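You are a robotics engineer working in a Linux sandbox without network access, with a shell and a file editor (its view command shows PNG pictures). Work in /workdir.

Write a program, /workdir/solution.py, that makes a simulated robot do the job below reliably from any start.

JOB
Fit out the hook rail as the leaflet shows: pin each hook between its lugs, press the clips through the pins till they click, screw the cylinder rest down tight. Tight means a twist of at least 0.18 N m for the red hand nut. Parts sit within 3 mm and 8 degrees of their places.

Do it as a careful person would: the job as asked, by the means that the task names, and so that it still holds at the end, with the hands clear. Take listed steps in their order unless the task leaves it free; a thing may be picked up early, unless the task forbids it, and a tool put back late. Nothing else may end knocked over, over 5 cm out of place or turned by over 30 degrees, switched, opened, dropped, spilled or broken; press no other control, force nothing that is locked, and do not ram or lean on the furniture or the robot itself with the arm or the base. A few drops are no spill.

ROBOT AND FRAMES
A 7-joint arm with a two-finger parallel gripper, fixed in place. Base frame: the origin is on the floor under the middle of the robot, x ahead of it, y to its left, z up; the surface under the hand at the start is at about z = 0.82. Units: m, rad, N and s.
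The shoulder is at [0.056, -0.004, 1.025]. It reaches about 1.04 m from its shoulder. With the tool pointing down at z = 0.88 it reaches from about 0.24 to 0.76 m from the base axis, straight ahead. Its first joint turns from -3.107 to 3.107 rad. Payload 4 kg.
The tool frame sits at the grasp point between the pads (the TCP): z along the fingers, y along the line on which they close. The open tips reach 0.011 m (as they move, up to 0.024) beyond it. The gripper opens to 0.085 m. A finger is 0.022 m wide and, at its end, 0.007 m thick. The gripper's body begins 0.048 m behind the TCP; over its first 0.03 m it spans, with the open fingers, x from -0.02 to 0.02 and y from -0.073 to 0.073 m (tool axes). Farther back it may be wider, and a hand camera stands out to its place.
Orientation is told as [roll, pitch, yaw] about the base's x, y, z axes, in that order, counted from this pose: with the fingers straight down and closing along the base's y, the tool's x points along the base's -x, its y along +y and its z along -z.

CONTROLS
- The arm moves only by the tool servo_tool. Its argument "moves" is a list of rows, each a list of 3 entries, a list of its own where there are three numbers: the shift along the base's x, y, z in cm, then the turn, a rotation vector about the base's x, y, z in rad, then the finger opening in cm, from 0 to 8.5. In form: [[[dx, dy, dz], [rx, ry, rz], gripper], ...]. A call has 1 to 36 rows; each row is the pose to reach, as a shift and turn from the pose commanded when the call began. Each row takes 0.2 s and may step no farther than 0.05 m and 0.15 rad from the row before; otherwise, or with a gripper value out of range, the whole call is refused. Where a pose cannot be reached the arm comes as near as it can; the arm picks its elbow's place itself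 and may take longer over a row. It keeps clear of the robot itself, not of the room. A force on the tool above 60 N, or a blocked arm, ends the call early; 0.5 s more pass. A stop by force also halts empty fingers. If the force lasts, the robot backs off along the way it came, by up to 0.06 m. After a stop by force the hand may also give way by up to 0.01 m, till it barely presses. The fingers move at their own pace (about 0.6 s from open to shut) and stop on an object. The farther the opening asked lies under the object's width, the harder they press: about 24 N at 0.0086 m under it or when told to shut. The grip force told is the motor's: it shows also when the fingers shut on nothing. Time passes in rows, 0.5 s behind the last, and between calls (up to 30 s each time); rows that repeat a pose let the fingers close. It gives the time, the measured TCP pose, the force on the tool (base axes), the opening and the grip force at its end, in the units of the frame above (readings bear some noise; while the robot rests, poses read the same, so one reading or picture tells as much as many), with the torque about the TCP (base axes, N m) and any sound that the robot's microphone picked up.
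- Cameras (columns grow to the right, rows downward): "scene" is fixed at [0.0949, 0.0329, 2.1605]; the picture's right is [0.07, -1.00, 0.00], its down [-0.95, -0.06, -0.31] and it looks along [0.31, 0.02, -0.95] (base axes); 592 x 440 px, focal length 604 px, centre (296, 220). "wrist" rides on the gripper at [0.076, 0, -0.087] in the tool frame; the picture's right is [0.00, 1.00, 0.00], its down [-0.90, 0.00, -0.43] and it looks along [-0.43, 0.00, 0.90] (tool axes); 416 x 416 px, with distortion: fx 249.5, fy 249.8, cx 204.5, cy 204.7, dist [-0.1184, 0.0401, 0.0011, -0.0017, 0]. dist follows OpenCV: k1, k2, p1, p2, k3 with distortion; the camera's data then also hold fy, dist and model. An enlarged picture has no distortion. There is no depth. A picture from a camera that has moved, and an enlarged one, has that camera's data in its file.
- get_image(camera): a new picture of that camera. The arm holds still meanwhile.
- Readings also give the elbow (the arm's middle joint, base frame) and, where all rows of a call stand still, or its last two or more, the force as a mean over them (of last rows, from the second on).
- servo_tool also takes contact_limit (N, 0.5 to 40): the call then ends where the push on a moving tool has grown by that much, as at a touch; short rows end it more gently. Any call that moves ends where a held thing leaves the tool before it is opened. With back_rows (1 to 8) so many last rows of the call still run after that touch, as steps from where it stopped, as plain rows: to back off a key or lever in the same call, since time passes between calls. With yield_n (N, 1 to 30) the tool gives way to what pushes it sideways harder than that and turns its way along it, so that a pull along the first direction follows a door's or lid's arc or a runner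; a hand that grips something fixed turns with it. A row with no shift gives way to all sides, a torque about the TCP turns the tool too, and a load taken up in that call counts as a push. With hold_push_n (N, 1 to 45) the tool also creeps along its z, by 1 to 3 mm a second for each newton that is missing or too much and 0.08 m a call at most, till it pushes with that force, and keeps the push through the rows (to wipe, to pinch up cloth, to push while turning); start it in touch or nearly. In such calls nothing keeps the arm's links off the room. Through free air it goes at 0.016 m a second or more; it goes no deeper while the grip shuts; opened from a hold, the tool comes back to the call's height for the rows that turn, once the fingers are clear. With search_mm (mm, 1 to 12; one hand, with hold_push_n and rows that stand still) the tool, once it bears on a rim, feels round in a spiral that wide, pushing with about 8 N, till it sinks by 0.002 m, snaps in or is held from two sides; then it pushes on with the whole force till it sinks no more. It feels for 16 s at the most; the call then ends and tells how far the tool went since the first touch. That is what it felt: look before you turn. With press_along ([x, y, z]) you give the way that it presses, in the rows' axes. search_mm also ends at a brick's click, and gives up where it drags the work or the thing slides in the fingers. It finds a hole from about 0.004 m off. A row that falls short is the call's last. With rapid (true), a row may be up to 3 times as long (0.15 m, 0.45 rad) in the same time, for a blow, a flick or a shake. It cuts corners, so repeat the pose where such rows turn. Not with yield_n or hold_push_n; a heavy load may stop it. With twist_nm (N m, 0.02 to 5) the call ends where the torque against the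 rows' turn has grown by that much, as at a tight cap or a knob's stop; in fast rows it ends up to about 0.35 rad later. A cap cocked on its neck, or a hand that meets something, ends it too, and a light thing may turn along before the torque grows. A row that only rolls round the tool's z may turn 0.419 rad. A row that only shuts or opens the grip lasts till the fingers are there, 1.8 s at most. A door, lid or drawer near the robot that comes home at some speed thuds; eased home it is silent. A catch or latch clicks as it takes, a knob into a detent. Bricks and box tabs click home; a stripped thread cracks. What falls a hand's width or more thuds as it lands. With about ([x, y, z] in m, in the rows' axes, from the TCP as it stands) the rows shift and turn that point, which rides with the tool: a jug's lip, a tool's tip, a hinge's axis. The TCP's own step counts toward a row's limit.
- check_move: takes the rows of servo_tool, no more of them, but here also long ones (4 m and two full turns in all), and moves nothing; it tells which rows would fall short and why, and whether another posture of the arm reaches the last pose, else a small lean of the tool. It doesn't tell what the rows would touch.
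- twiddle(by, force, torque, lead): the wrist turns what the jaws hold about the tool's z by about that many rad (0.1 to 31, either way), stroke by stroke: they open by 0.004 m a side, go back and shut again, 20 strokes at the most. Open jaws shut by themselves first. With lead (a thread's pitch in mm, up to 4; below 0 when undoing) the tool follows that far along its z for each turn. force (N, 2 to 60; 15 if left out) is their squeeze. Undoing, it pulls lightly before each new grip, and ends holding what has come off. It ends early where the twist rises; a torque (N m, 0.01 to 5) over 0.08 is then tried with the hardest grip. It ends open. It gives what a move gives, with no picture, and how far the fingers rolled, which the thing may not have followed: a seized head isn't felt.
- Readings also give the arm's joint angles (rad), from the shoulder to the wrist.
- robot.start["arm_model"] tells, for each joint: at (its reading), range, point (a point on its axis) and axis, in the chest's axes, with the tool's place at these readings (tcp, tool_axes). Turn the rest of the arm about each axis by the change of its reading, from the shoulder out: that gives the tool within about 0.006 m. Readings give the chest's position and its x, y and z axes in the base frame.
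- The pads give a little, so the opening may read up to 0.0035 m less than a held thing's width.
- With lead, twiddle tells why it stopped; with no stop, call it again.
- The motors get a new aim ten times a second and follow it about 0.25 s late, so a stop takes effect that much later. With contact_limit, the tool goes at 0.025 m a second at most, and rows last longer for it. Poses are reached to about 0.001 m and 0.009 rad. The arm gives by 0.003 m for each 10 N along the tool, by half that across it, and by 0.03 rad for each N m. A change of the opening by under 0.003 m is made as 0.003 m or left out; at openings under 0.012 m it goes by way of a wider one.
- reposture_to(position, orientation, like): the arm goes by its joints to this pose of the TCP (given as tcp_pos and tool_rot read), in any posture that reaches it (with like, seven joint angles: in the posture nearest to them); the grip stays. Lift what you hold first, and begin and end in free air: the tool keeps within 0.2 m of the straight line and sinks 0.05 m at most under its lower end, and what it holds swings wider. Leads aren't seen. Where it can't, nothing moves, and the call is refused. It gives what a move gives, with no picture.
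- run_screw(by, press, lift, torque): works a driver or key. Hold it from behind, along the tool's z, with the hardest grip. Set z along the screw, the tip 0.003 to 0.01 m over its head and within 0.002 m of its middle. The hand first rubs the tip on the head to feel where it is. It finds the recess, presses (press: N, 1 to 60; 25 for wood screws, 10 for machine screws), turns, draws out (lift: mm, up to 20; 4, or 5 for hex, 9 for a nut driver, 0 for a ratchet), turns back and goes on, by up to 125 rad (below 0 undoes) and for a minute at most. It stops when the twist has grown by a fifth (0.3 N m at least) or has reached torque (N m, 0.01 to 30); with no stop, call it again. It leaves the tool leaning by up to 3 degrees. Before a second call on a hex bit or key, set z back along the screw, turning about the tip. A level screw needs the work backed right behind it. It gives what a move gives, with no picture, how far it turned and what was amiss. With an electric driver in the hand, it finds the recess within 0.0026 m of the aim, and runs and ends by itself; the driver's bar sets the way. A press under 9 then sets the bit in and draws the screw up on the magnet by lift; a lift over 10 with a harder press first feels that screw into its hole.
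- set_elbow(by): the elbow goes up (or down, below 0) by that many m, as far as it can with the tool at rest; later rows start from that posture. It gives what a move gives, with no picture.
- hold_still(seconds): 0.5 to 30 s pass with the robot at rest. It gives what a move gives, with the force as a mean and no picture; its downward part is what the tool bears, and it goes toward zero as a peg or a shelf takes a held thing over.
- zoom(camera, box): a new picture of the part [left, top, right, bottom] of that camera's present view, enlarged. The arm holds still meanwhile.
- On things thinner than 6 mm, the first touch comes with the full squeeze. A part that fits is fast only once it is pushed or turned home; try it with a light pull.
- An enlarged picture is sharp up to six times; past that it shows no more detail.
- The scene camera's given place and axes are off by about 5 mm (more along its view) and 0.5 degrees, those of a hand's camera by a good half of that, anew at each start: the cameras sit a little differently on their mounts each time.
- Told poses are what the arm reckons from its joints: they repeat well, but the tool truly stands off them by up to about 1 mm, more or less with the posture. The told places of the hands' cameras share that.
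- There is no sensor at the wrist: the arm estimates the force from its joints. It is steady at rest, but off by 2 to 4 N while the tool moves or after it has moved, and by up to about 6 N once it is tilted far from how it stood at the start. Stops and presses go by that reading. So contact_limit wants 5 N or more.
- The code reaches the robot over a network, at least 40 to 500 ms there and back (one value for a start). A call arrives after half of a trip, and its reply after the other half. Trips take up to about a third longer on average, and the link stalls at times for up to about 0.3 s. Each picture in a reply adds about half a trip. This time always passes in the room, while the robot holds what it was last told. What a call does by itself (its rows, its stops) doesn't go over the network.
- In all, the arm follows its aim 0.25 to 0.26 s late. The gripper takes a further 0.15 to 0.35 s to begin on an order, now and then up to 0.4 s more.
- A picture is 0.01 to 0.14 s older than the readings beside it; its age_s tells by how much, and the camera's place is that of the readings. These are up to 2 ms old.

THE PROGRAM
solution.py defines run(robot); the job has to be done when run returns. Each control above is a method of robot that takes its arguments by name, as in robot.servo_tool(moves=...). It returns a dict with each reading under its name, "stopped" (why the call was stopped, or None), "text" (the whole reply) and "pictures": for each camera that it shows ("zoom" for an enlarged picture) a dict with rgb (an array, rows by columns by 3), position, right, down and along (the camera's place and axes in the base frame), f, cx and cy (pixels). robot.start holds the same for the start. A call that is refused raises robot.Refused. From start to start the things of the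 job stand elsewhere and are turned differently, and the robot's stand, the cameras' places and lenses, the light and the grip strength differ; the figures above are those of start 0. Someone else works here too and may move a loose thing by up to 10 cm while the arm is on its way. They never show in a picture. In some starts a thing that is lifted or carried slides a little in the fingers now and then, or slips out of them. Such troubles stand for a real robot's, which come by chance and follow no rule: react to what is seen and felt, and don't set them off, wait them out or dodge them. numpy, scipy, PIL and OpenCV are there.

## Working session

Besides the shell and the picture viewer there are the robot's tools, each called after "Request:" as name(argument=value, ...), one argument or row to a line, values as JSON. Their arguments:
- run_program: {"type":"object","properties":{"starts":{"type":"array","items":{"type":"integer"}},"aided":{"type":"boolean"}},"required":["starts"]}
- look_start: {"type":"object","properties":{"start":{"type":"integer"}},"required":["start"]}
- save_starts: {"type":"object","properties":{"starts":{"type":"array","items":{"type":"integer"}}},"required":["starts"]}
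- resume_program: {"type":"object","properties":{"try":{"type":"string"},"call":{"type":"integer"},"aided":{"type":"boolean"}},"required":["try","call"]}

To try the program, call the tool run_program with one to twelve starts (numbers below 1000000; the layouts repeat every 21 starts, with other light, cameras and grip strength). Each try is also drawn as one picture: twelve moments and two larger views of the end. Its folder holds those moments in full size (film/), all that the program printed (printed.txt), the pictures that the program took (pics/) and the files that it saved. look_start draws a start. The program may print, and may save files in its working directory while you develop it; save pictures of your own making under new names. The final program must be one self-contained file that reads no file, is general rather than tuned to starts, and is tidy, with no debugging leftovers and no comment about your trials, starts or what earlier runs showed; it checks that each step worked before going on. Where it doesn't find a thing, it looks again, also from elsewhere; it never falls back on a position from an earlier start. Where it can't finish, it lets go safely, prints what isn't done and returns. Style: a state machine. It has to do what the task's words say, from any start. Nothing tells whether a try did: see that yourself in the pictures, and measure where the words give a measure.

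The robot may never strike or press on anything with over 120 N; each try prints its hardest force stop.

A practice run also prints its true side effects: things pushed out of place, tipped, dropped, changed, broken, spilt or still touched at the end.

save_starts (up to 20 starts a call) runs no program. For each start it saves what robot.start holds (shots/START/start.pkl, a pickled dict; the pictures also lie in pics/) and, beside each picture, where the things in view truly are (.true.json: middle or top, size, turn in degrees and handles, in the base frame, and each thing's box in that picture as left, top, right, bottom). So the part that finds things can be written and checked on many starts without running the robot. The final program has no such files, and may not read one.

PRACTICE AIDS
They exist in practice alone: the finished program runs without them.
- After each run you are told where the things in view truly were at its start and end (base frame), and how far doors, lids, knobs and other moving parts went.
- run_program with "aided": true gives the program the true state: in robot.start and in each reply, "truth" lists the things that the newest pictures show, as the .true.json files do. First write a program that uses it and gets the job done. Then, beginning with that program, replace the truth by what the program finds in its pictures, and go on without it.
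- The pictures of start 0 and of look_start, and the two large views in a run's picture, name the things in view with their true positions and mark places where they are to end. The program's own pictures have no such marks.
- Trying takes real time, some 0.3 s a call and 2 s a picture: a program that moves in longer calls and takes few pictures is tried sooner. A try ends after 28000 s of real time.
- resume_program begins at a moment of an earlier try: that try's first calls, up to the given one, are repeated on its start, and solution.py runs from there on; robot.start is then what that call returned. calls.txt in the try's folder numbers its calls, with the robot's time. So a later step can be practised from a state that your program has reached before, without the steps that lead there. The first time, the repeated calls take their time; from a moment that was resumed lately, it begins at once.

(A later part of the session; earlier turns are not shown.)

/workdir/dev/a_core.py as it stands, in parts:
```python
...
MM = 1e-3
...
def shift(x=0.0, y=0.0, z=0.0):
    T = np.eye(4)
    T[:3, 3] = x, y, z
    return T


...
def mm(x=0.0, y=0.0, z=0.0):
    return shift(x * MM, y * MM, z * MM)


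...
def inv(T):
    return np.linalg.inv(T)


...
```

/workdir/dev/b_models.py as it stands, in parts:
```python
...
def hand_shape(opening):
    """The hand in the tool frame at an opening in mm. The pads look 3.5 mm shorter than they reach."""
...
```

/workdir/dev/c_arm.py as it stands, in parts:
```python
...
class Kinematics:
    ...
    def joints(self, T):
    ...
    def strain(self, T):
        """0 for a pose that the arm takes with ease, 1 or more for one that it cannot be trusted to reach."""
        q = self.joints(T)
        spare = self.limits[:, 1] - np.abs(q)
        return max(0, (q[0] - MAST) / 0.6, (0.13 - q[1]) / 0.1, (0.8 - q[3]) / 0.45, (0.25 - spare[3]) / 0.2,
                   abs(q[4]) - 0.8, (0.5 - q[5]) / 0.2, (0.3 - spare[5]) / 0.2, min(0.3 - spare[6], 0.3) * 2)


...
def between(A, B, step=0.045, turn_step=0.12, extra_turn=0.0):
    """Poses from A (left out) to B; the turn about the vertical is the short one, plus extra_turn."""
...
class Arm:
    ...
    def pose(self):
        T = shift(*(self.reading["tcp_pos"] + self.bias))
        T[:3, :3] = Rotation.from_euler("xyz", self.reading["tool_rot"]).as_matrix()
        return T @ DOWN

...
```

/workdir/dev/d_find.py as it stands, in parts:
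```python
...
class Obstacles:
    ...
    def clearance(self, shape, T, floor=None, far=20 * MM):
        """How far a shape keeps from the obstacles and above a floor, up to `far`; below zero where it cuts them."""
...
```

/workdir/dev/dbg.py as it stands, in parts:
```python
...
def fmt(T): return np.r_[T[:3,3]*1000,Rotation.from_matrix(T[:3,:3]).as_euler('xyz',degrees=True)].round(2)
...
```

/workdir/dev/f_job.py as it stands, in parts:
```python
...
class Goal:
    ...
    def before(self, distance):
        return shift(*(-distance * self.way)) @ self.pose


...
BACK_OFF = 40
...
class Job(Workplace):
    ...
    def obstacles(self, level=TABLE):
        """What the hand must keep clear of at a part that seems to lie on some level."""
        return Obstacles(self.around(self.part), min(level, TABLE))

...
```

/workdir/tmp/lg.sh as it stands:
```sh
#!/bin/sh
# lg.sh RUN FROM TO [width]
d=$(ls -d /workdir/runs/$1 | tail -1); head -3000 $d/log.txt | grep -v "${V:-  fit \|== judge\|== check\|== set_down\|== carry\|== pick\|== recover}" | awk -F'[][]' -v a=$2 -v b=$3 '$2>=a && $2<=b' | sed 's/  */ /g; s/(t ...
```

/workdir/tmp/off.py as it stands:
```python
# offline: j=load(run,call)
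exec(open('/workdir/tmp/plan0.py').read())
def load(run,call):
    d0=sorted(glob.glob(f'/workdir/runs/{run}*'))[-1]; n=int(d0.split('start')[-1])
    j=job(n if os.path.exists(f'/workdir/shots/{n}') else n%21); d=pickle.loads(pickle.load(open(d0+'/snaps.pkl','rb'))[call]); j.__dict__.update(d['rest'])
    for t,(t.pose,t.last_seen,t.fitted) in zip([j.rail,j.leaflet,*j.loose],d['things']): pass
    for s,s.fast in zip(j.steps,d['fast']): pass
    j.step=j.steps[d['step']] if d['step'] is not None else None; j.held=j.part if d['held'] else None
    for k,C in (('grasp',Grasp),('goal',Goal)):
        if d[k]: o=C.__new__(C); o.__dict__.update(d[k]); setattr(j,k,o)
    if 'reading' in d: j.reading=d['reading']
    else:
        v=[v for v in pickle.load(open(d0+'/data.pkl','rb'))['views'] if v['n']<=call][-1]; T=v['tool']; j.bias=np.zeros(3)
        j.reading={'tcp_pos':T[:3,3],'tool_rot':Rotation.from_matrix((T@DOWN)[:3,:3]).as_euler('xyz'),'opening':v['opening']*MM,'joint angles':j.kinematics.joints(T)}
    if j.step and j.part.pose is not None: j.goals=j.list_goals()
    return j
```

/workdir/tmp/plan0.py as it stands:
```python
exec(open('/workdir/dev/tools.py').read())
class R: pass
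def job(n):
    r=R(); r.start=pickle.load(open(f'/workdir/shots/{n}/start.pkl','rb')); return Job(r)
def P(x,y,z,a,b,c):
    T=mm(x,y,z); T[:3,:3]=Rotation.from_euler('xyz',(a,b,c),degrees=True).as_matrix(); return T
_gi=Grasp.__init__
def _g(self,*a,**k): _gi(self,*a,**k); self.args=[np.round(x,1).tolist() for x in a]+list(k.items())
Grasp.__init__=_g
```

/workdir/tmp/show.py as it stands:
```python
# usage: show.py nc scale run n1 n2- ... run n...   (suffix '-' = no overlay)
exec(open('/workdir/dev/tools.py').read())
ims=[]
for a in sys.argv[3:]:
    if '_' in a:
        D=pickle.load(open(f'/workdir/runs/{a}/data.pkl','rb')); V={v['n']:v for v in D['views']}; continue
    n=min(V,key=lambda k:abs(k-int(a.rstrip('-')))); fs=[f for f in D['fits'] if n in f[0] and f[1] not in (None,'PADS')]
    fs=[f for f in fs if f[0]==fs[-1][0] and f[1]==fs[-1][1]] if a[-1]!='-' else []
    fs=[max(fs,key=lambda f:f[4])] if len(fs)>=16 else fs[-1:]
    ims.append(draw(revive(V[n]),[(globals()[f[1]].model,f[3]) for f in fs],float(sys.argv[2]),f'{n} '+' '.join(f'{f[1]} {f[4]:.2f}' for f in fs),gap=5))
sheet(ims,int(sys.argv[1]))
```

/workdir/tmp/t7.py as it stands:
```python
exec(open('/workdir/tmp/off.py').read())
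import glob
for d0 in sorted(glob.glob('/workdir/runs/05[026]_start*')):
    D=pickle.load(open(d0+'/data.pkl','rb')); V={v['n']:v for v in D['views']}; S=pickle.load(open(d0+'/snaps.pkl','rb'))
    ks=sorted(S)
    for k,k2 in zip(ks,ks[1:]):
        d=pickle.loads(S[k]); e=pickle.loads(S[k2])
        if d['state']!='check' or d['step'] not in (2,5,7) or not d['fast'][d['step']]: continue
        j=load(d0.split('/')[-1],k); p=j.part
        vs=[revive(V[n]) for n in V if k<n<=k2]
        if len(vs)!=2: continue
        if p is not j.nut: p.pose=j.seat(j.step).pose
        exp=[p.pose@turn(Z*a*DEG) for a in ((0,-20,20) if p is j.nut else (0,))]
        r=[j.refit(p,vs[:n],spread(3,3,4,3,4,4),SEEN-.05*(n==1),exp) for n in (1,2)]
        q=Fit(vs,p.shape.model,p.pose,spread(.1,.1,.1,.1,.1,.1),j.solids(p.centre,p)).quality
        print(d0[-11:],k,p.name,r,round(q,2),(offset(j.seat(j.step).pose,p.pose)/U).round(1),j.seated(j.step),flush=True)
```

```bash
cd /workdir; sed -i 's/05\[026\]/05[26]/' tmp/t7.py; time python3 tmp/t7.py; df -h /workdir | tail -1
```

```text
052_start16 1131 right clip [True, True] 0.73 [-1.  -1.5 -0.  -2.1 -0.1  2. ] True
052_start18 333 left clip [True, True] 0.75 [-0.8  0.4 -0.1 -1.   0.1 -0. ] True
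052_start18 711 right clip [True, True] 0.68 [-0.5 -1.2  0.3  0.   0.3  4.9] True
052_start18 802 hand nut [True, True] 0.65 [ -0.2   0.4   0.1   0.3   1.2 -66.1] True
052_start19 169 left clip [True, True] 0.72 [-0.7 -0.1 -0.1 -2.9  0.6  0.7] True
052_start19 294 right clip [True, True] 0.69 [-0.4 -0.6  0.  -3.   0.3  0.4] True
052_start19 411 hand nut [True, True] 0.64 [  0.3   0.5  -0.7  -0.6  -1.6 174. ] True
052_start21 163 left clip [True, True] 0.66 [-0.5 -0.   0.  -3.2  0.3  0.3] True
052_start21 271 right clip [True, True] 0.64 [-0.6 -0.4  0.3  1.2  0.2 -1.6] True
052_start21 346 hand nut [True, True] 0.68 [ -0.   -0.3  -0.2  -0.1   0.6 110.8] True
052_start25 208 left clip [True, True] 0.66 [-1.2  0.2 -0.6 -2.1  0.3 -0.5] True
052_start25 332 right clip [True, True] 0.7 [-0.9 -0.4  0.1 -0.7  0.5 -0.1] True
052_start25 476 hand nut [True, True] 0.59 [  0.2  -0.2   0.1   0.3  -0.5 -83.5] True
052_start30 159 left clip [True, True] 0.7 [-0.3  0.1 -0.3 -0.8 -0.2  0.5] True
052_start30 321 right clip [True, True] 0.63 [ 0.4 -0.2 -0.1 -2.4 -0.6  1.1] True
052_start30 403 hand nut [True, True] 0.65 [  -0.3   -0.1   -0.    -0.    -0.7 -160.9] True
056_start22 161 left clip [True, True] 0.7 [-0.9  0.7  0.1 -2.4 -0.1  0.1] True
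056_start22 283 right clip [True, True] 0.69 [-0.1  0.1  0.4  0.5 -0.4 -0.5] True
056_start22 385 hand nut [True, True] 0.61 [  0.1   0.4  -0.1   0.2  -0.2 -97.4] True
056_start23 154 left clip [True, True] 0.76 [-0.4 -0.1 -0.2 -3.  -0.3 -0.1] True
056_start23 297 right clip [True, True] 0.73 [-1.   1.1 -0.6  2.3  0.9 -1.1] True
056_start23 369 hand nut [True, True] 0.56 [-0.2 -0.  -0.5 -0.8 -0.3 37.6] True
056_start24 328 left clip [True, True] 0.67 [-1.2  0.1  0.1  2.3  0.3  4. ] True
056_start24 362 left clip [True, True] 0.71 [-0.8 -0.8 -0.1 -3.   0.1 -0.9] True
056_start24 502 right clip [True, True] 0.71 [-1.1 -0.9  0.1 -1.4  0.5 -0.8] True
056_start24 576 hand nut [True, True] 0.61 [ 0.1 -0.2 -0.5 -0.8  0.2 -9.3] True
056_start26 292 left clip [True, True] 0.68 [-1.1  0.6  0.2 -3.4  0.8 -0.2] True
056_start26 475 right clip [True, True] 0.65 [-0.9 -1.2  0.2 -3.2  0.5 -0.8] True
056_start26 565 hand nut [True, True] 0.59 [  -0.9    0.6   -0.1   -1.9    2.5 -140.6] True
056_start27 174 left clip [True, True] 0.75 [-0.7 -0.5 -0.5 -3.1  0.2 -0. ] True
056_start27 299 right clip [True, True] 0.71 [-0.8 -0.9 -0.6 -2.5 -0.1  0.6] True
056_start27 373 hand nut [True, True] 0.64 [-0.3 -0.2 -0.2 -0.6  0.4  3.7] True
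056_start28 313 left clip [True, True] 0.68 [-0.6  0.1 -0.   2.9 -0.3  2.1] True
056_start28 590 right clip [True, True] 0.72 [-1.  -1.1 -0.   1.5 -0.   4.4] True
056_start28 658 hand nut [True, True] 0.64 [  0.1   0.4  -0.4   1.1   0.1 -20.8] True
/dev/vda        252G  7.6G   74G  10% /
real	0m42.879s
user	1m4.421s
sys	0m0.463s
```

Request:
run_program(
  starts=[29,31,32,33,34,35],
)

```text
start 29: the program ran to its end; ended at 1198 s after 529 calls; force stops 0; side effects: none; picture: runs/057_start29/film.png
truly, at the start (base frame, m): cylinder hook middle [0.652, 0.019, 0.873], turned -134.0 degrees; clevis pin middle [0.47, -0.434, 0.827], turned -96.0 degrees; hose hook middle [0.699, 0.066, 0.865], turned -134.0 degrees; clevis pin middle [0.349, -0.432, 0.845], turned -82.0 degrees; cylinder rest middle [0.585, -0.116, 0.828], turned -145.0 degrees; hitch clip middle [0.293, -0.427, 0.852], turned -172.0 degrees; hitch clip middle [0.301, -0.482, 0.852], turned -172.0 degrees; red hand nut middle [0.502, -0.174, 0.83], turned 78.0 degrees
truly, at the end (base frame, m): cylinder hook middle [0.711, -0.16, 0.931], turned -135.0 degrees; clevis pin middle [0.572, -0.312, 0.901], turned 44.0 degrees; hose hook middle [0.565, -0.309, 0.923], turned -135.0 degrees; clevis pin middle [0.715, -0.169, 0.901], turned -134.0 degrees; cylinder rest middle [0.632, -0.229, 0.894], turned -135.0 degrees; hitch clip middle [0.575, -0.295, 0.91], turned 45.0 degrees; hitch clip middle [0.712, -0.187, 0.91], turned -135.0 degrees; red hand nut middle [0.643, -0.24, 0.9], turned 156.0 degrees; leaflet middle [0.851, -0.316, 0.953], turned -128.0 degrees; hook block middle [0.681, 0.037, 0.829], turned -134.0 degrees
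Trouble: the arm stopped (stopped in row 4: the held thing left the tool).
The hook rail is fitted out.

start 31: the program ran to its end; ended at 1112 s after 443 calls; force stops 0; side effects: none; picture: runs/057_start31/film.png
truly, at the start (base frame, m): cylinder hook middle [0.52, 0.368, 0.873], turned -111.0 degrees; clevis pin middle [0.521, -0.094, 0.828], turned 165.0 degrees; hose hook middle [0.545, 0.429, 0.865], turned -111.0 degrees; clevis pin middle [0.5, -0.215, 0.845], turned 0.0 degrees; cylinder rest middle [0.368, 0.174, 0.828], turned 167.0 degrees; hitch clip middle [0.487, -0.27, 0.852], turned -90.0 degrees; hitch clip middle [0.543, -0.27, 0.852], turned -90.0 degrees; red hand nut middle [0.629, -0.242, 0.83], turned -112.0 degrees; pin block middle [0.504, -0.215, 0.832], turned -90.0 degrees
truly, at the end (base frame, m): cylinder hook middle [0.566, 0.189, 0.931], turned -91.0 degrees; clevis pin middle [0.575, -0.017, 0.901], turned 88.0 degrees; hose hook middle [0.567, -0.02, 0.923], turned -88.0 degrees; clevis pin middle [0.575, 0.186, 0.901], turned -90.0 degrees; cylinder rest middle [0.559, 0.085, 0.894], turned -90.0 degrees; hitch clip middle [0.566, -0.002, 0.911], turned 87.0 degrees; hitch clip middle [0.585, 0.172, 0.91], turned -90.0 degrees; red hand nut middle [0.575, 0.085, 0.9], turned -82.0 degrees; leaflet middle [0.777, 0.068, 0.953], turned -81.0 degrees; pin block middle [0.505, -0.215, 0.832], turned -90.0 degrees; hook block middle [0.54, 0.396, 0.829], turned -111.0 degrees
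Trouble: the hand nut is no longer where it was.
The hook rail is fitted out.

start 32: the program ran to its end; ended at 941 s after 386 calls; force stops 0; side effects: none; picture: runs/057_start32/film.png
truly, at the start (base frame, m): cylinder hook middle [0.251, 0.645, 0.873], turned -48.0 degrees; clevis pin middle [0.486, 0.257, 0.836], turned 56.0 degrees; hose hook middle [0.208, 0.695, 0.865], turned -48.0 degrees; clevis pin middle [0.553, 0.218, 0.845], turned 48.0 degrees; cylinder rest middle [0.328, 0.396, 0.828], turned -17.0 degrees; hitch clip middle [0.585, 0.171, 0.852], turned -42.0 degrees; hitch clip middle [0.622, 0.212, 0.852], turned -42.0 degrees; red hand nut middle [0.172, 0.347, 0.83], turned -92.0 degrees; pin block middle [0.556, 0.221, 0.832], turned -42.0 degrees; leaflet middle [0.561, 0.525, 0.953], turned -43.0 degrees
truly, at the end (base frame, m): cylinder hook middle [0.302, 0.499, 0.931], turned -46.0 degrees; clevis pin middle [0.453, 0.36, 0.901], turned 134.0 degrees; hose hook middle [0.45, 0.352, 0.923], turned -44.0 degrees; clevis pin middle [0.31, 0.503, 0.901], turned -44.0 degrees; cylinder rest middle [0.37, 0.419, 0.894], turned -45.0 degrees; hitch clip middle [0.328, 0.5, 0.91], turned -45.0 degrees; hitch clip middle [0.436, 0.363, 0.91], turned 135.0 degrees; red hand nut middle [0.382, 0.431, 0.9], turned -144.0 degrees; leaflet middle [0.561, 0.525, 0.953], turned -43.0 degrees; pin block middle [0.556, 0.221, 0.832], turned -42.0 degrees; hook block middle [0.236, 0.675, 0.829], turned -48.0 degrees
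Trouble: the hand nut is no longer where it was.
The hook rail is fitted out.

start 33: the program ran to its end; ended at 1663 s after 754 calls; force stops 0; side effects: none; picture: runs/057_start33/film.png
truly, at the start (base frame, m): cylinder hook middle [0.068, 0.589, 0.873], turned -28.0 degrees; clevis pin middle [0.491, 0.32, 0.845], turned 14.0 degrees; hose hook middle [0.01, 0.622, 0.865], turned -28.0 degrees; clevis pin middle [0.473, 0.251, 0.836], turned 135.0 degrees; cylinder rest middle [0.249, 0.403, 0.828], turned -165.0 degrees; red hand nut middle [0.367, 0.337, 0.83], turned 157.0 degrees; hook block middle [0.043, 0.613, 0.829], turned -28.0 degrees
truly, at the end (base frame, m): cylinder hook middle [0.267, 0.605, 0.931], turned -45.0 degrees; clevis pin middle [0.275, 0.609, 0.901], turned -45.0 degrees; hose hook middle [0.415, 0.459, 0.923], turned -45.0 degrees; clevis pin middle [0.418, 0.466, 0.901], turned 134.0 degrees; cylinder rest middle [0.335, 0.526, 0.894], turned -45.0 degrees; hitch clip middle [0.401, 0.469, 0.911], turned 134.0 degrees; hitch clip middle [0.293, 0.606, 0.91], turned -48.0 degrees; red hand nut middle [0.347, 0.537, 0.9], turned 126.0 degrees; leaflet middle [0.472, 0.681, 0.953], turned -36.0 degrees; pin block middle [0.508, 0.268, 0.832], turned -76.0 degrees; hook block middle [0.043, 0.613, 0.829], turned -28.0 degrees
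Trouble: the arm stopped (stopped in row 4: the held thing left the tool).
Trouble: the arm stopped (stopped in row 9: the held thing left the tool).
Trouble: the arm stopped (stopped in row 5: the held thing left the tool).
The hook rail is fitted out.

start 34: the program ran to its end; ended at 1007 s after 398 calls; force stops 0; side effects: none; picture: runs/057_start34/film.png
truly, at the start (base frame, m): cylinder hook middle [0.174, 0.478, 0.873], turned -19.0 degrees; clevis pin middle [0.597, 0.156, 0.845], turned 31.0 degrees; hose hook middle [0.112, 0.502, 0.865], turned -19.0 degrees; clevis pin middle [0.625, 0.109, 0.845], turned 31.0 degrees; cylinder rest middle [0.343, 0.346, 0.828], turned 88.0 degrees; red hand nut middle [0.659, 0.251, 0.83], turned 97.0 degrees; hook block middle [0.146, 0.498, 0.829], turned -19.0 degrees
truly, at the end (base frame, m): cylinder hook middle [0.337, 0.464, 0.931], turned -45.0 degrees; clevis pin middle [0.488, 0.324, 0.901], turned 134.0 degrees; hose hook middle [0.486, 0.316, 0.923], turned -45.0 degrees; clevis pin middle [0.346, 0.468, 0.901], turned -44.0 degrees; cylinder rest middle [0.406, 0.384, 0.894], turned -45.0 degrees; hitch clip middle [0.363, 0.465, 0.91], turned -46.0 degrees; hitch clip middle [0.471, 0.328, 0.91], turned 135.0 degrees; red hand nut middle [0.417, 0.396, 0.9], turned 100.0 degrees; leaflet middle [0.658, 0.507, 0.953], turned -45.0 degrees; hook block middle [0.146, 0.498, 0.829], turned -19.0 degrees
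Trouble: the left clip stuck 16 mm before its seat.
Trouble: the arm stopped (stopped in row 8: the held thing left the tool).
The hook rail is fitted out.

start 35: the program ran to its end; ended at 1419 s after 645 calls; force stops 0; side effects: none; picture: runs/057_start35/film.png
truly, at the start (base frame, m): cylinder hook middle [0.086, 0.491, 0.873], turned -64.0 degrees; clevis pin middle [0.406, 0.309, 0.826], turned 135.0 degrees; hose hook middle [0.059, 0.551, 0.865], turned -64.0 degrees; clevis pin middle [0.628, 0.271, 0.845], turned 73.0 degrees; cylinder rest middle [0.249, 0.472, 0.828], turned 11.0 degrees; hitch clip middle [0.676, 0.242, 0.852], turned -17.0 degrees; red hand nut middle [0.294, 0.372, 0.83], turned 2.0 degrees; hook block middle [0.08, 0.525, 0.829], turned -64.0 degrees
truly, at the end (base frame, m): cylinder hook middle [0.266, 0.534, 0.931], turned -46.0 degrees; clevis pin middle [0.275, 0.539, 0.901], turned -47.0 degrees; hose hook middle [0.415, 0.387, 0.923], turned -44.0 degrees; clevis pin middle [0.418, 0.395, 0.901], turned 134.0 degrees; cylinder rest middle [0.335, 0.455, 0.894], turned -45.0 degrees; hitch clip middle [0.291, 0.535, 0.911], turned -44.0 degrees; hitch clip middle [0.401, 0.398, 0.91], turned 135.0 degrees; red hand nut middle [0.347, 0.467, 0.9], turned 154.0 degrees; leaflet middle [0.517, 0.638, 0.953], turned -48.0 degrees; hook block middle [0.08, 0.525, 0.829], turned -64.0 degrees
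The hook rail is fitted out.
```

```bash
cd /workdir; tmp/lg.sh 057_start33 60 760 120 | grep -v "^\[[0-9]*\] {.*} F\|hold change\|part vs goal"; echo; tmp/lg.sh 057_start35 60 760 120 | grep -v "^\[[0-9]*\] {.*} F\|hold change\|part vs goal"
```

```text
[63] mount [ 0.63 -0.18 2.99 -0.3 -0.03 0. ] rail [345.99 535.93 820.11 -0.03 -0.05 -45.04] missing ['right pin']
[63] == find cylinder hook t 110
[70] seat miss [ 71.45 595.95 841.21 -0.01 0.03 -27.89] fitted False
[70] grasp [[0, -8, 68], 12, 0.0, -90, ('lean', 0), ('depth', 27)] gap 24 slant 0 0.1 s
[95] seat miss [ 0.35 -0.02 -0.37 0. -0.24 -0.14] fitted True
[95] == find left pin t 169
[103] seat miss [474.6 314.92 842.69 0.71 0.08 13.87] fitted False
[103] grasp [[-4.9, 0.0, 0.0], 22.0, 1.0, 0, 0, -3, 10, 4.5] gap 34 slant 3 1.0 s
[118] goal cost 10
[122] goal cost 10
[135] seat miss [362.58 231.97 826.1 -0.39 2.19 0.52] fitted False
[135] grasp [[-4.9, 0.0, 0.0], 22.0, 1.0, 0, 0, -3, 10, 4.5] gap 34 slant 1 0.3 s
[151] goal cost 10
[154] !! TROUBLE the arm stopped (stopped in row 4: the held thing left the tool)
[155] == find left pin t 279
[158] changes 158 vs 38 [(215, [141, 285]), (37, [94, 267]), (23, [179, 318])]
[168] discern left pin [161, 165, 168] [239. 419. 846.] q [0.67, 0.67, 0.55, 0.54] [224.76 444.11 830.32 175.93 8.52 126
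[174] seat miss [ 224.08 444.57 830.59 -179.84 8.34 126.63] fitted False
[174] grasp [[19, 0, 0], 10.0, 3.0, 180, -180, -35, -6.5, 4.5] gap 22 slant 43 0.9 s
[184] goal cost 20
[189] goal cost 20
[199] seat miss [380.56 234.4 830.55 174.45 -89.67 -41.59] fitted False
[199] grasp [[19, 0, 0], 10.0, 3.6, 0, 0, 45, 7.8, 3.2] gap 22 slant 45 1.8 s
[209] goal cost 10
[213] goal cost 10
[226] seat miss [379.85 214.55 825.9 -0.01 2.19 90.61] fitted False
[226] grasp [[-4.9, 0.0, 0.0], 22.0, 1.0, 0, 0, -3, 10, 4.5] gap 34 slant 1 0.3 s
[242] goal cost 10
[246] goal cost 10
[262] seat miss [363.87 232.22 825.61 0.93 1.88 0.25] fitted False
[262] grasp [[-4.9, 0.0, 0.0], 22.0, 1.0, 0, 0, -3, 10, 4.5] gap 34 slant 1 0.8 s
[297] seat miss [-0.43 -0.07 0.08 -1.38 0.35 0.67] fitted True
[297] == find left clip t 564
[303] seat miss [547.51 220.24 828.46 -2.07 -0.73 -77.22] fitted False
[303] grasp [[0.0, 9.4, 37.8], 21.3, 0.1, 180, 0, -7, 8, 15] gap 33 slant 7 0.0 s
[318] goal cost 25.0
[322] goal cost 25.0
[324] goal cost 25.0
[326] goal cost 25.0
[338] == find left clip t 643
[354] discern left clip [345, 347, 354] [543. 219. 851.] q [0.21, 0.2, 0.19, 0.19] None 4.2 s
[356] changes 356 vs 47 [(160, [295, 266]), (35, [331, 291]), (24, [263, 236])]
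[365] discern left clip [358, 362, 365] [392. 220. 829.] q [0.77, 0.76, 0.76, 0.76] [384.44 222.29 821.28 -81.01 -89.73 
[375] seat miss [ 384.15 222.68 821.06 -145.2 -89.81 139.5 ] fitted False
[375] grasp [[0, 6, 24], 48.2, 6.0, 0, 90, 90, ('depth', -0.8)] gap 60 slant 0 0.7 s
[387] !! TROUBLE the arm stopped (stopped in row 9: the held thing left the tool)
[388] == find left clip t 753
[396] changes 396 vs 47 [(157, [290, 263]), (37, [326, 288]), (20, [259, 232])]
[407] discern left clip [399, 404, 407] [350. 231. 830.] q [0.75, 0.75, 0.74, 0.74] [ 378.78 222.75 821.67 -112.05 -89.5
[417] seat miss [378.71 223.37 821.09 -66.94 -89.85 58.18] fitted False
[417] grasp [[0, 6, 24], 48.2, 6.0, 0, 90, 90, ('depth', -0.8)] gap 60 slant 0 0.5 s
[431] goal cost 10.707463791953801
[433] !! TROUBLE the arm stopped (stopped in row 5: the held thing left the tool)
[434] == find left clip t 849
[441] changes 441 vs 47 [(168, [320, 222]), (35, [362, 235]), (23, [284, 197])]
[452] discern left clip [447, 449, 452] [363. 273. 829.] q [0.74, 0.74, 0.74, 0.74] [392.34 274.22 820.89 35.18 -89.14 -
[460] seat miss [ 391.98 275.19 822.01 -169.25 -88.93 178.42] fitted False
[460] grasp [[0, 6, 24], 48.2, 6.0, 0, 90, 90, ('depth', -0.8)] gap 60 slant 1 0.6 s
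[473] goal cost 10.580629181880266
[478] goal cost 10.580629181880266
[490] seat miss [ 448.63 441.99 887.47 -89.99 -89.02 -134.42] fitted False
[490] grasp [[0.0, 9.4, 37.8], 21.3, 6.2, 180, 0, 330, 6, 5] gap 33 slant 60 0.4 s
[511] == press left clip t 1008
[531] seat miss [-0.71 -0.47 0.09 -3.13 0.36 -3.48] fitted True
[531] == find hose hook t 1045
[539] seat miss [ 13.48 627.1 840.98 -0.12 -0.13 -28.18] fitted False
[539] grasp [[0, -5, 37], 12, 0.0, -90, ('lean', 0), ('depth', 21)] gap 24 slant 0 0.0 s
[569] seat miss [-0.01 -0.04 -0.01 -0.16 -0.02 -0.74] fitted True
[569] == find right pin t 1114
[587] discern right pin [576, 580, 587] [504. 266. 844.] q [0.63, 0.62, 0.61, 0.59] [483.6 238.45 834.71 -2.77 2.28 134.
[592] seat miss [483.89 238.64 835.02 -1.13 2.68 134.95] fitted False
[592] grasp [[32, 0, 0], 10.0, 4.6, 180, 0, 15, 7.8, 3.2] gap 17 slant 12 0.8 s
[600] goal cost 10
[604] goal cost 10
[619] seat miss [380.88 215.53 826.39 0.21 2.34 89.19] fitted False
[619] grasp [[-4.9, 0.0, 0.0], 22.0, 1.0, 0, 0, -3, 10, 4.5] gap 34 slant 1 0.1 s
[649] seat miss [-0.48 -0.06 -0.4 -2.27 -0.33 0.12] fitted True
[649] == find right clip t 1270
[655] seat miss [493.55 206.77 828.32 -2.04 -0.78 -77.31] fitted False
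[655] grasp [[0.0, 9.4, 37.8], 21.3, 0.1, 180, 0, -7, 8, 15] gap 33 slant 7 0.0 s
[674] == press right clip t 1321
[687] seat miss [-0.65 -0.62 0.4 -1.2 0.31 -0.14] fitted True
[687] == find cylinder rest t 1348
[693] seat miss [ 252.42 386.31 820.36 -0.27 -0.24 -165.5 ] fitted False
[693] grasp [[0.0, -33.9, 12.0], 3.2, 0.0, 0, ('lean', 0), ('depth', 6.5)] gap 15 slant 0 0.0 s
[715] seat miss [-0.07 0.26 0.02 0. 0.06 0.22] fitted True
[715] == find hand nut t 1402
[721] seat miss [366.24 336.5 820.78 -0.74 0.02 157.04] fitted False
[721] grasp [[0, 0, 14], 26.5, 0.0, 300, 0, 0, ('depth', 11)] gap 38 slant 1 0.4 s
[739] == tighten hand nut t 1446
[742] call twiddle {'by': 12.5, 'force': 20, 'torque': 0.3, 'lead': 1.25} stop: None {'fingers rolled': 12.497, 'strokes
[743] call twiddle {'by': 12.5, 'force': 20, 'torque': 0.3, 'lead': 1.25} stop: None {'fingers rolled': 12.497, 'strokes
[744] call twiddle {'by': 12.5, 'force': 20, 'torque': 0.3, 'lead': 1.25} stop: None {'fingers rolled': 12.497, 'strokes
[745] call twiddle {'by': 12.5, 'force': 20, 'torque': 0.3, 'lead': 1.25} stop: the twist at the wrist rose to the torqu
[752] seat miss [ 0.32 1.17 -0.03 -0.87 -5.49 168.17] fitted True
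[752] == finish t 1660
[754] peak MB 266 cpu 118

[89] seat miss [ 0.05 0.54 0.26 0.16 -0.14 -0.59] fitted True
[89] == find left pin t 160
[105] discern left pin [96, 98, 105] [573. 286. 845.] q [0.37, 0.34, 0.31, 0.31] None 4.6 s
[129] discern left pin [122, 126, 129] [358. 263. 848.] q [0.75, 0.75, 0.75, 0.67] [416.41 298.43 830.24 177.93 9.26 134
[134] seat miss [416.38 299.05 829.95 176.34 8.78 134.7 ] fitted False
[134] == drag left pin t 266
[154] seat miss [434.43 232.21 830.06 150.27 8.06 134.1 ] fitted False
[154] grasp [[19, 0, 0], 10.0, 3.0, 0, 210, -15, -6.5, 4.5] gap 22 slant 7 0.5 s
[164] goal cost 30
[168] goal cost 30
[180] seat miss [449.42 150.75 830.73 150.7 9.13 133.45] fitted False
[180] grasp [[19, 0, 0], 10.0, 3.0, 180, -210, -35, -6.5, 4.5] gap 22 slant 44 0.5 s
[189] goal cost 20
[195] goal cost 20
[208] seat miss [440.35 165.8 829.79 154.93 -89.87 -88.69] fitted False
[208] grasp [[19, 0, 0], 10.0, 3.6, 0, 0, 55, 7.8, 3.2] gap 22 slant 35 3.3 s
[219] goal cost 10
[225] goal cost 10
[239] seat miss [430.66 177.19 825.74 -0.11 2.12 -61.09] fitted False
[239] grasp [[-4.9, 0.0, 0.0], 22.0, 1.0, 0, 0, -3, 10, 4.5] gap 34 slant 1 0.2 s
[273] seat miss [-0.86 -0.34 0.15 -3.71 0.45 -0.01] fitted True
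[273] == find left clip t 539
[292] discern left clip [283, 285, 292] [670. 228. 852.] q [0.63, 0.63, 0.63, 0.63] [672.63 232.39 827.82 -2.58 0.2 -15.
[296] seat miss [672.81 232.31 827.38 -2.2 -0.05 -16.92] fitted False
[296] grasp [[0, 18, 38], 2.4, 8.2, 270, 0, 0, 8.5, 2.5] gap 14 slant 2 1.4 s
[313] == press left clip t 618
[321] == bear_down left clip t 630
[357] seat miss [-1.12 -0.33 0.29 0.56 0.72 1.54] fitted True
[357] == find hose hook t 688
[364] seat miss [ 65.39 555.3 840.96 -0.18 -0.12 -64.43] fitted False
[364] grasp [[0, -5, 37], 12, 0.0, -90, ('lean', 0), ('depth', 21)] gap 24 slant 0 0.0 s
[386] seat miss [ 0.22 0.38 -0.22 -0.16 0.08 0.35] fitted True
[386] == find right pin t 742
[393] seat miss [622.9 256.12 842.44 0.12 0.46 73. ] fitted False
[393] grasp [[-4.9, 0.0, 0.0], 22.0, 1.7, 0, 0, -3, 10, 3] gap 34 slant 3 0.3 s
[418] seat miss [-0.25 0.22 -0.63 -1.77 0.11 0.47] fitted True
[418] == find right clip t 802
[428] seat miss [689.1 285.94 827.71 -2.16 -0.28 -16.66] fitted False
[428] grasp [[0.0, 9.4, 37.8], 2.4, 5.0, 90, 0, 345, 0, 9] gap 14 slant 13 0.9 s
[436] goal cost 25.0
[440] goal cost 25.0
[451] == find right clip t 862
[456] changes 456 vs 30 [(159, [234, 339]), (30, [228, 59]), (26, [234, 294])]
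[467] discern right clip [459, 464, 467] [458. 168. 830.] q [0.74, 0.73, 0.72, 0.7] [ 444.87 157.97 821.19 -125.84 -88.8
[476] seat miss [444.79 157.82 820.21 -37.57 -89.83 71.48] fitted False
[476] grasp [[0, 6, 24], 48.2, 6.0, 180, -90, -90, ('depth', -0.8)] gap 60 slant 0 0.2 s
[489] goal cost 10.624481611880197
[493] goal cost 10.624481611880197
[504] seat miss [597.35 258.22 827.5 35.64 -88.18 37.48] fitted False
[504] grasp [[0.0, 9.4, 37.8], 21.3, 7.0, 0, 0, 45, -7.5, 3.5] gap 33 slant 44 0.4 s
[533] seat miss [-0.79 -2.39 1.31 -8.55 0.8 -2.47] fitted False
[533] grasp [[0.0, 9.4, 37.8], 21.3, 0.1, 180, 0, -7, 8, 15] gap 33 slant 11 0.0 s
[539] == push_on right clip t 1040
[541] == press right clip t 1044
[555] seat miss [-0.46 -1.86 -1.06 -3.68 -0.04 -0.08] fitted True
[555] == find cylinder rest t 1071
[566] seat miss [245.58 489.34 819.73 0.11 -0.06 10.52] fitted False
[566] grasp [[0.0, -33.9, 12.0], 3.2, 0.5, 180, ('lean', 15), ('depth', 3.5)] gap 15 slant 15 0.0 s
[594] seat miss [ 0.69 -0.32 -0.35 -0.25 -0.12 -0.18] fitted True
[594] == find hand nut t 1141
[603] seat miss [294.07 372.06 819.28 -0.1 1.07 121.73] fitted False
[603] grasp [[0, 0, 14], 26.5, 0.0, 240, 0, 0, ('depth', 11)] gap 38 slant 1 0.1 s
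[628] == tighten hand nut t 1201
[631] call twiddle {'by': 12.5, 'force': 20, 'torque': 0.3, 'lead': 1.25} stop: None {'fingers rolled': 12.497, 'strokes
[632] call twiddle {'by': 12.5, 'force': 20, 'torque': 0.3, 'lead': 1.25} stop: None {'fingers rolled': 12.497, 'strokes
[633] call twiddle {'by': 12.5, 'force': 20, 'torque': 0.3, 'lead': 1.25} stop: None {'fingers rolled': 12.497, 'strokes
[634] call twiddle {'by': 12.5, 'force': 20, 'torque': 0.3, 'lead': 1.25} stop: the twist at the wrist rose to the torqu
[643] seat miss [ -0.91 -0.13 -0.08 -0.91 1.8 -41.42] fitted True
[643] == finish t 1415
[645] peak MB 244 cpu 82
```

View /workdir/runs/057_start33/film.png

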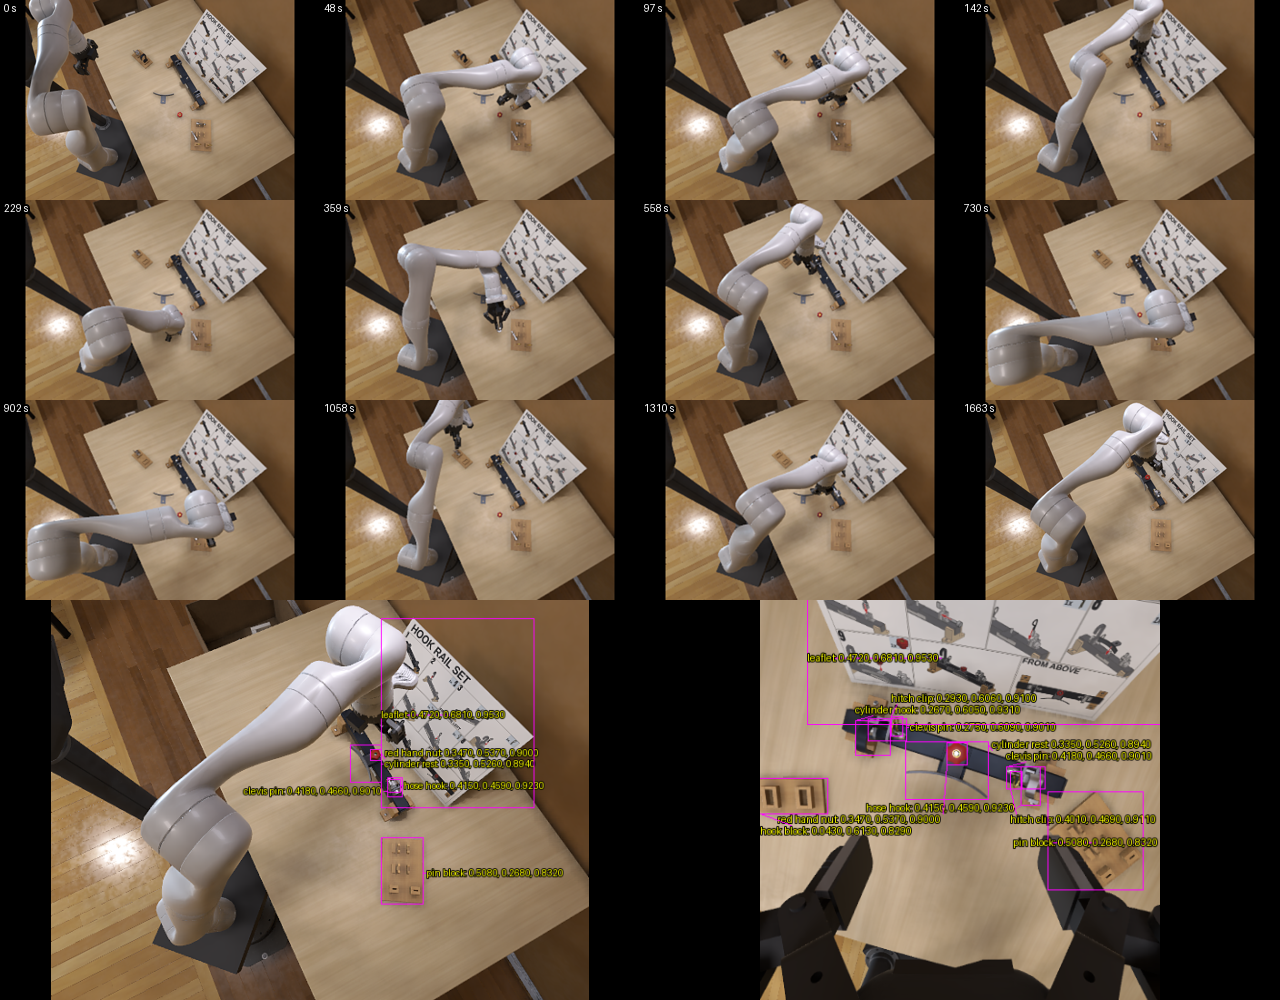

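```bash
cd /workdir; tmp/lg.sh 057_start33 103 330 140 | grep "hold change\|goal cost\|grasp\|TROU"; echo; V=XXXX tmp/lg.sh 057_start33 745 754; V=XXXX tmp/lg.sh 057_start35 540 556; python3 tmp/show.py 3 1.1 057_start33 112 118 151 242 318 752
```

```text
[103] grasp [[-4.9, 0.0, 0.0], 22.0, 1.0, 0, 0, -3, 10, 4.5] gap 34 slant 3 1.0 s
[112] hold change [-0.91 -0.33 0.93 -0.4 -0.19 -0.64] w 21.5 grip 28.5 q 0.76
[118] hold change [-0.11 0.01 -0.03 0.05 2.51 0.16] w 21.5 grip 28.9 q 0.86
[118] goal cost 10
[122] hold change [-0.6 -0. 0.77 0.66 -0.1 0.07] w 21.5 grip 28.3 q 0.79
[122] goal cost 10
[135] grasp [[-4.9, 0.0, 0.0], 22.0, 1.0, 0, 0, -3, 10, 4.5] gap 34 slant 1 0.3 s
[145] hold change [-1.84 0.42 2.24 0.02 -1.06 0.49] w 21.5 grip 29.0 q 0.77
[151] hold change [ 0.54 0.04 -0.94 -0. 2.66 -0.24] w 21.5 grip 28.7 q 0.87
[151] goal cost 10
[154] !! TROUBLE the arm stopped (stopped in row 4: the held thing left the tool)
[174] grasp [[19, 0, 0], 10.0, 3.0, 180, -180, -35, -6.5, 4.5] gap 22 slant 43 0.9 s
[184] hold change [-0.02 -0.16 -0.09 -0.05 0.04 -0.95] w 10.0 grip 28.8 q 0.82
[184] goal cost 20
[189] hold change [-0.27 0.04 -0.03 -0.17 1.86 0.03] w 10.0 grip 28.5 q 0.66
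[189] goal cost 20
[199] grasp [[19, 0, 0], 10.0, 3.6, 0, 0, 45, 7.8, 3.2] gap 22 slant 45 1.8 s
[209] hold change [-0.22 -0.02 0.15 0.45 -0.66 -0.16] w 10.0 grip 29.1 q 0.72
[209] goal cost 10
[213] hold change [-0.53 -0.57 0.46 -0.04 -0.21 0.84] w 9.5 grip 28.7 q 0.63
[213] goal cost 10
[226] grasp [[-4.9, 0.0, 0.0], 22.0, 1.0, 0, 0, -3, 10, 4.5] gap 34 slant 1 0.3 s
[236] hold change [-0.56 -0.21 0.28 -0.54 -0.1 -0.28] w 21.5 grip 28.9 q 0.81
[242] hold change [ 0.11 -0.03 -0.21 -0.13 0.14 -0.06] w 21.5 grip 29.1 q 0.86
[242] goal cost 10
[246] hold change [-0.56 -0.05 0.69 -0.02 -0.19 0.04] w 21.5 grip 28.7 q 0.77
[246] goal cost 10
[262] grasp [[-4.9, 0.0, 0.0], 22.0, 1.0, 0, 0, -3, 10, 4.5] gap 34 slant 1 0.8 s
[272] hold change [-0.8 0.18 0.47 0.5 -0.25 -0.35] w 21.5 grip 29.0 q 0.81
[278] hold change [ 0.35 0.04 -0.5 0.09 0.29 0.04] w 21.5 grip 28.9 q 0.86
[303] grasp [[0.0, 9.4, 37.8], 21.3, 0.1, 180, 0, -7, 8, 15] gap 33 slant 7 0.0 s
[312] hold change [-0.22 -0.09 0.3 0.23 0.37 -0.8 ] w 21.3 grip 28.6 q 0.71
[318] hold change [-0.66 -0.03 -2.02 15.69 -0.94 -1.92] w 20.0 grip 28.9 q 0.74
[318] goal cost 25.0
[322] hold change [-0.94 -0.3 -0.41 1.35 -2.64 -0.53] w 20.0 grip 28.2 q 0.58
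[322] goal cost 25.0
[324] hold change [-0.81 0.43 -1.9 0.44 3.92 -0.89] w 20.0 grip 28.7 q 0.7
[324] goal cost 25.0
[326] hold change [ 0.03 0.05 0.04 0.11 -0.09 -0.08] w 20.0 grip 29.0 q 0.73
[326] goal cost 25.0

[745] call twiddle {'by': 12.5, 'force': 20, 'torque': 0.3, 'lead': 1.25} stop: the twist at the wrist rose to the torque asked fo
[747] == check hand nut t 1650
[752] == judge hand nut t 1660
[752] seat miss [ 0.32 1.17 -0.03 -0.87 -5.49 168.17] fitted True
[752] == finish t 1660
[754] peak MB 266 cpu 118
[541] {'cl': 5} stop: row 5: touch {} F [-0.1 -1.6 0.8] w 21.2
[541] part vs goal [ 0.18 -0.21 1.06 -0.22 0.09 -0.12]
[541] == press right clip t 1044
[542] {} F [-1.1 -3.65 12.91] w 21.2
[543] {} stop: None {'heard': 'snap'} F [-1.61 -3.42 13.23] w 20.9
[546] == check right clip t 1052
[555] == judge right clip t 1071
[555] seat miss [-0.46 -1.86 -1.06 -3.68 -0.04 -0.08] fitted True
[555] == find cylinder rest t 1071
```

View /workdir/tmp/a.png

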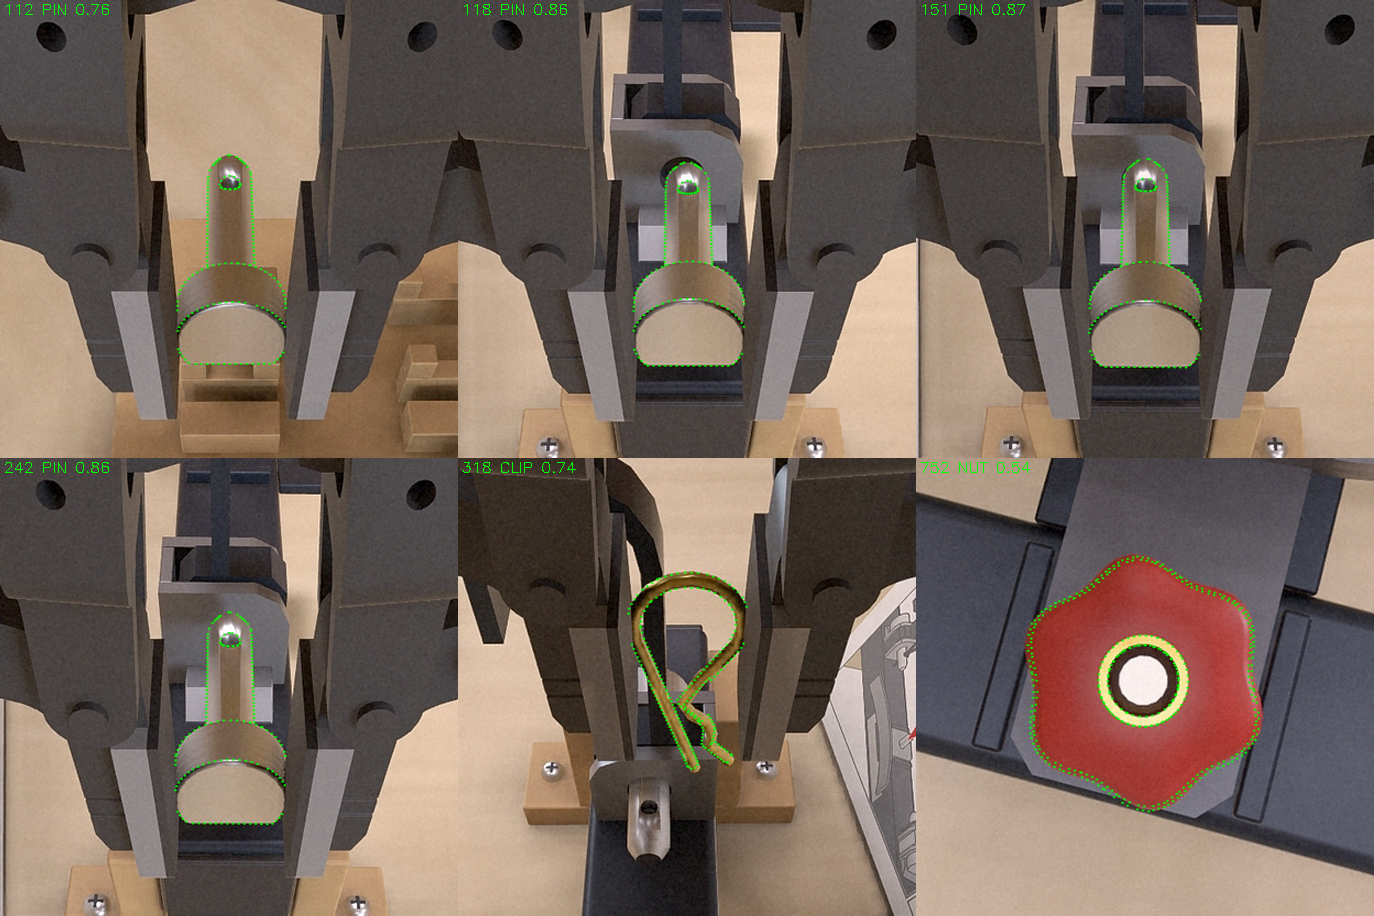

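```bash
cd /workdir; cat > tmp/t8.py <<'E'
exec(open('/workdir/tmp/off.py').read())
S=pickle.load(open('/workdir/runs/057_start33/snaps.pkl','rb'))
for k in sorted(S):
    d=pickle.loads(S[k])
    if k<300 and d['state'] in('carry','set_down') and d['step']==1 and d['grasp']['width']==22:
        j=load('057_start33',k); ob=j.obstacles(); tool=inv(j.hold); print(k,d['state'],'daring',j.daring, 'hold',fmt(j.hold).round(1))
        for g in j.goals[:2]:
            T=g.pose@tool; end=g.before(g.run)@tool; back=T@mm(z=-BACK_OFF)
            print('   ',g.cost,'room',round(ob.clearance(hand_shape(22),T)/MM,2),'strain',[round(j.kinematics.strain(P),2) for P in (T,back,end,shift(z=15*MM)@end)],'way',round(min(ob.clearance(hand_shape(22),P) for P in between(T,end,10*MM))/MM,2),'open',[round(min(ob.clearance(hand_shape(gp),P) for P in [T,*between(T,back,10*MM)])/MM,2) for gp in (34,29)],j.kinematics.joints(T))
E
python3 tmp/t8.py
```

```text
111 carry daring 0.0 hold [ -15.3    0.2   20.4 -180.    -2.9 -179.8]
    0.0 room 2.6 strain [np.float64(0.31), np.float64(0.6), np.float64(0.86), np.float64(1.0)] way 4.48 open [np.float64(3.55), np.float64(3.29)] [1.3  0.99 0.   0.66 0.04 1.51 1.05]
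    5.0 room 7.17 strain [np.float64(0.49), np.float64(0.82), np.float64(0.86), np.float64(1.0)] way 7.22 open [np.float64(8.13), np.float64(7.65)] [1.33 1.03 0.   0.58 0.04 1.56 1.03]
122 set_down daring 0.0 hold [-16.9  -0.1  22.3 179.7  -5.1 179.8]
    0.0 room 4.09 strain [np.float64(0.43), np.float64(0.76), np.float64(1.09), np.float64(1.29)] way 6.1 open [np.float64(5.86), np.float64(4.58)] [1.32 1.02 0.   0.61 0.08 1.56 1.03]
    5.0 room 7.79 strain [np.float64(0.63), np.float64(1.05), np.float64(1.09), np.float64(1.29)] way 8.0 open [np.float64(8.75), np.float64(8.27)] [1.35 1.06 0.   0.52 0.08 1.61 1.01]
144 carry daring 0.0 hold [ -14.7   -0.6   20.6 -179.8   -2.8  179.8]
    0.0 room 2.81 strain [np.float64(0.33), np.float64(0.63), np.float64(0.89), np.float64(1.03)] way 4.56 open [np.float64(3.05), np.float64(3.05)] [1.3  1.   0.   0.65 0.04 1.52 1.05]
    5.0 room 7.42 strain [np.float64(0.51), np.float64(0.86), np.float64(0.89), np.float64(1.03)] way 7.44 open [np.float64(8.39), np.float64(7.91)] [1.32 1.04 0.   0.57 0.04 1.56 1.03]
235 carry daring 0.0 hold [ -14.8    0.1   20.2 -179.7   -2.8 -179.8]
    0.0 room 2.34 strain [np.float64(0.33), np.float64(0.62), np.float64(0.88), np.float64(1.03)] way 4.1 open [np.float64(2.95), np.float64(2.96)] [1.3  1.   0.   0.65 0.04 1.52 1.06]
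    5.0 room 6.93 strain [np.float64(0.51), np.float64(0.85), np.float64(0.88), np.float64(1.03)] way 6.96 open [np.float64(7.9), np.float64(7.42)] [1.32 1.04 0.   0.57 0.04 1.56 1.03]
246 set_down daring 0.0 hold [ -15.8   -0.1   20.9 -179.    -2.6  179.9]
    0.0 room 2.97 strain [np.float64(0.41), np.float64(0.73), np.float64(1.01), np.float64(1.18)] way 4.72 open [np.float64(4.02), np.float64(3.66)] [1.3  1.01 0.   0.62 0.03 1.55 1.05]
    5.0 room 7.5 strain [np.float64(0.6), np.float64(0.99), np.float64(1.01), np.float64(1.18)] way 7.57 open [np.float64(8.46), np.float64(7.98)] [1.32 1.05 0.   0.53 0.03 1.6  1.03]
271 carry daring 0.0 hold [ -14.6   -0.3   20.5 -179.9   -2.9  179.9]
    0.0 room 2.71 strain [np.float64(0.32), np.float64(0.61), np.float64(0.87), np.float64(1.01)] way 4.47 open [np.float64(2.97), np.float64(2.98)] [1.3  1.   0.   0.66 0.04 1.52 1.05]
    5.0 room 7.31 strain [np.float64(0.5), np.float64(0.84), np.float64(0.87), np.float64(1.01)] way 7.33 open [np.float64(8.28), np.float64(7.8)] [1.32 1.03 0.   0.58 0.04 1.56 1.03]
278 set_down daring 0.0 hold [-15.    0.   20.5 179.5  -2.9 179.6]
    0.0 room 2.63 strain [np.float64(0.27), np.float64(0.54), np.float64(0.79), np.float64(0.92)] way 4.4 open [np.float64(3.57), np.float64(3.45)] [1.31 0.99 0.   0.68 0.05 1.5  1.04]
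    5.0 room 7.16 strain [np.float64(0.44), np.float64(0.75), np.float64(0.79), np.float64(0.92)] way 7.2 open [np.float64(8.12), np.float64(7.64)] [1.33 1.02 0.   0.6  0.05 1.54 1.02]
```

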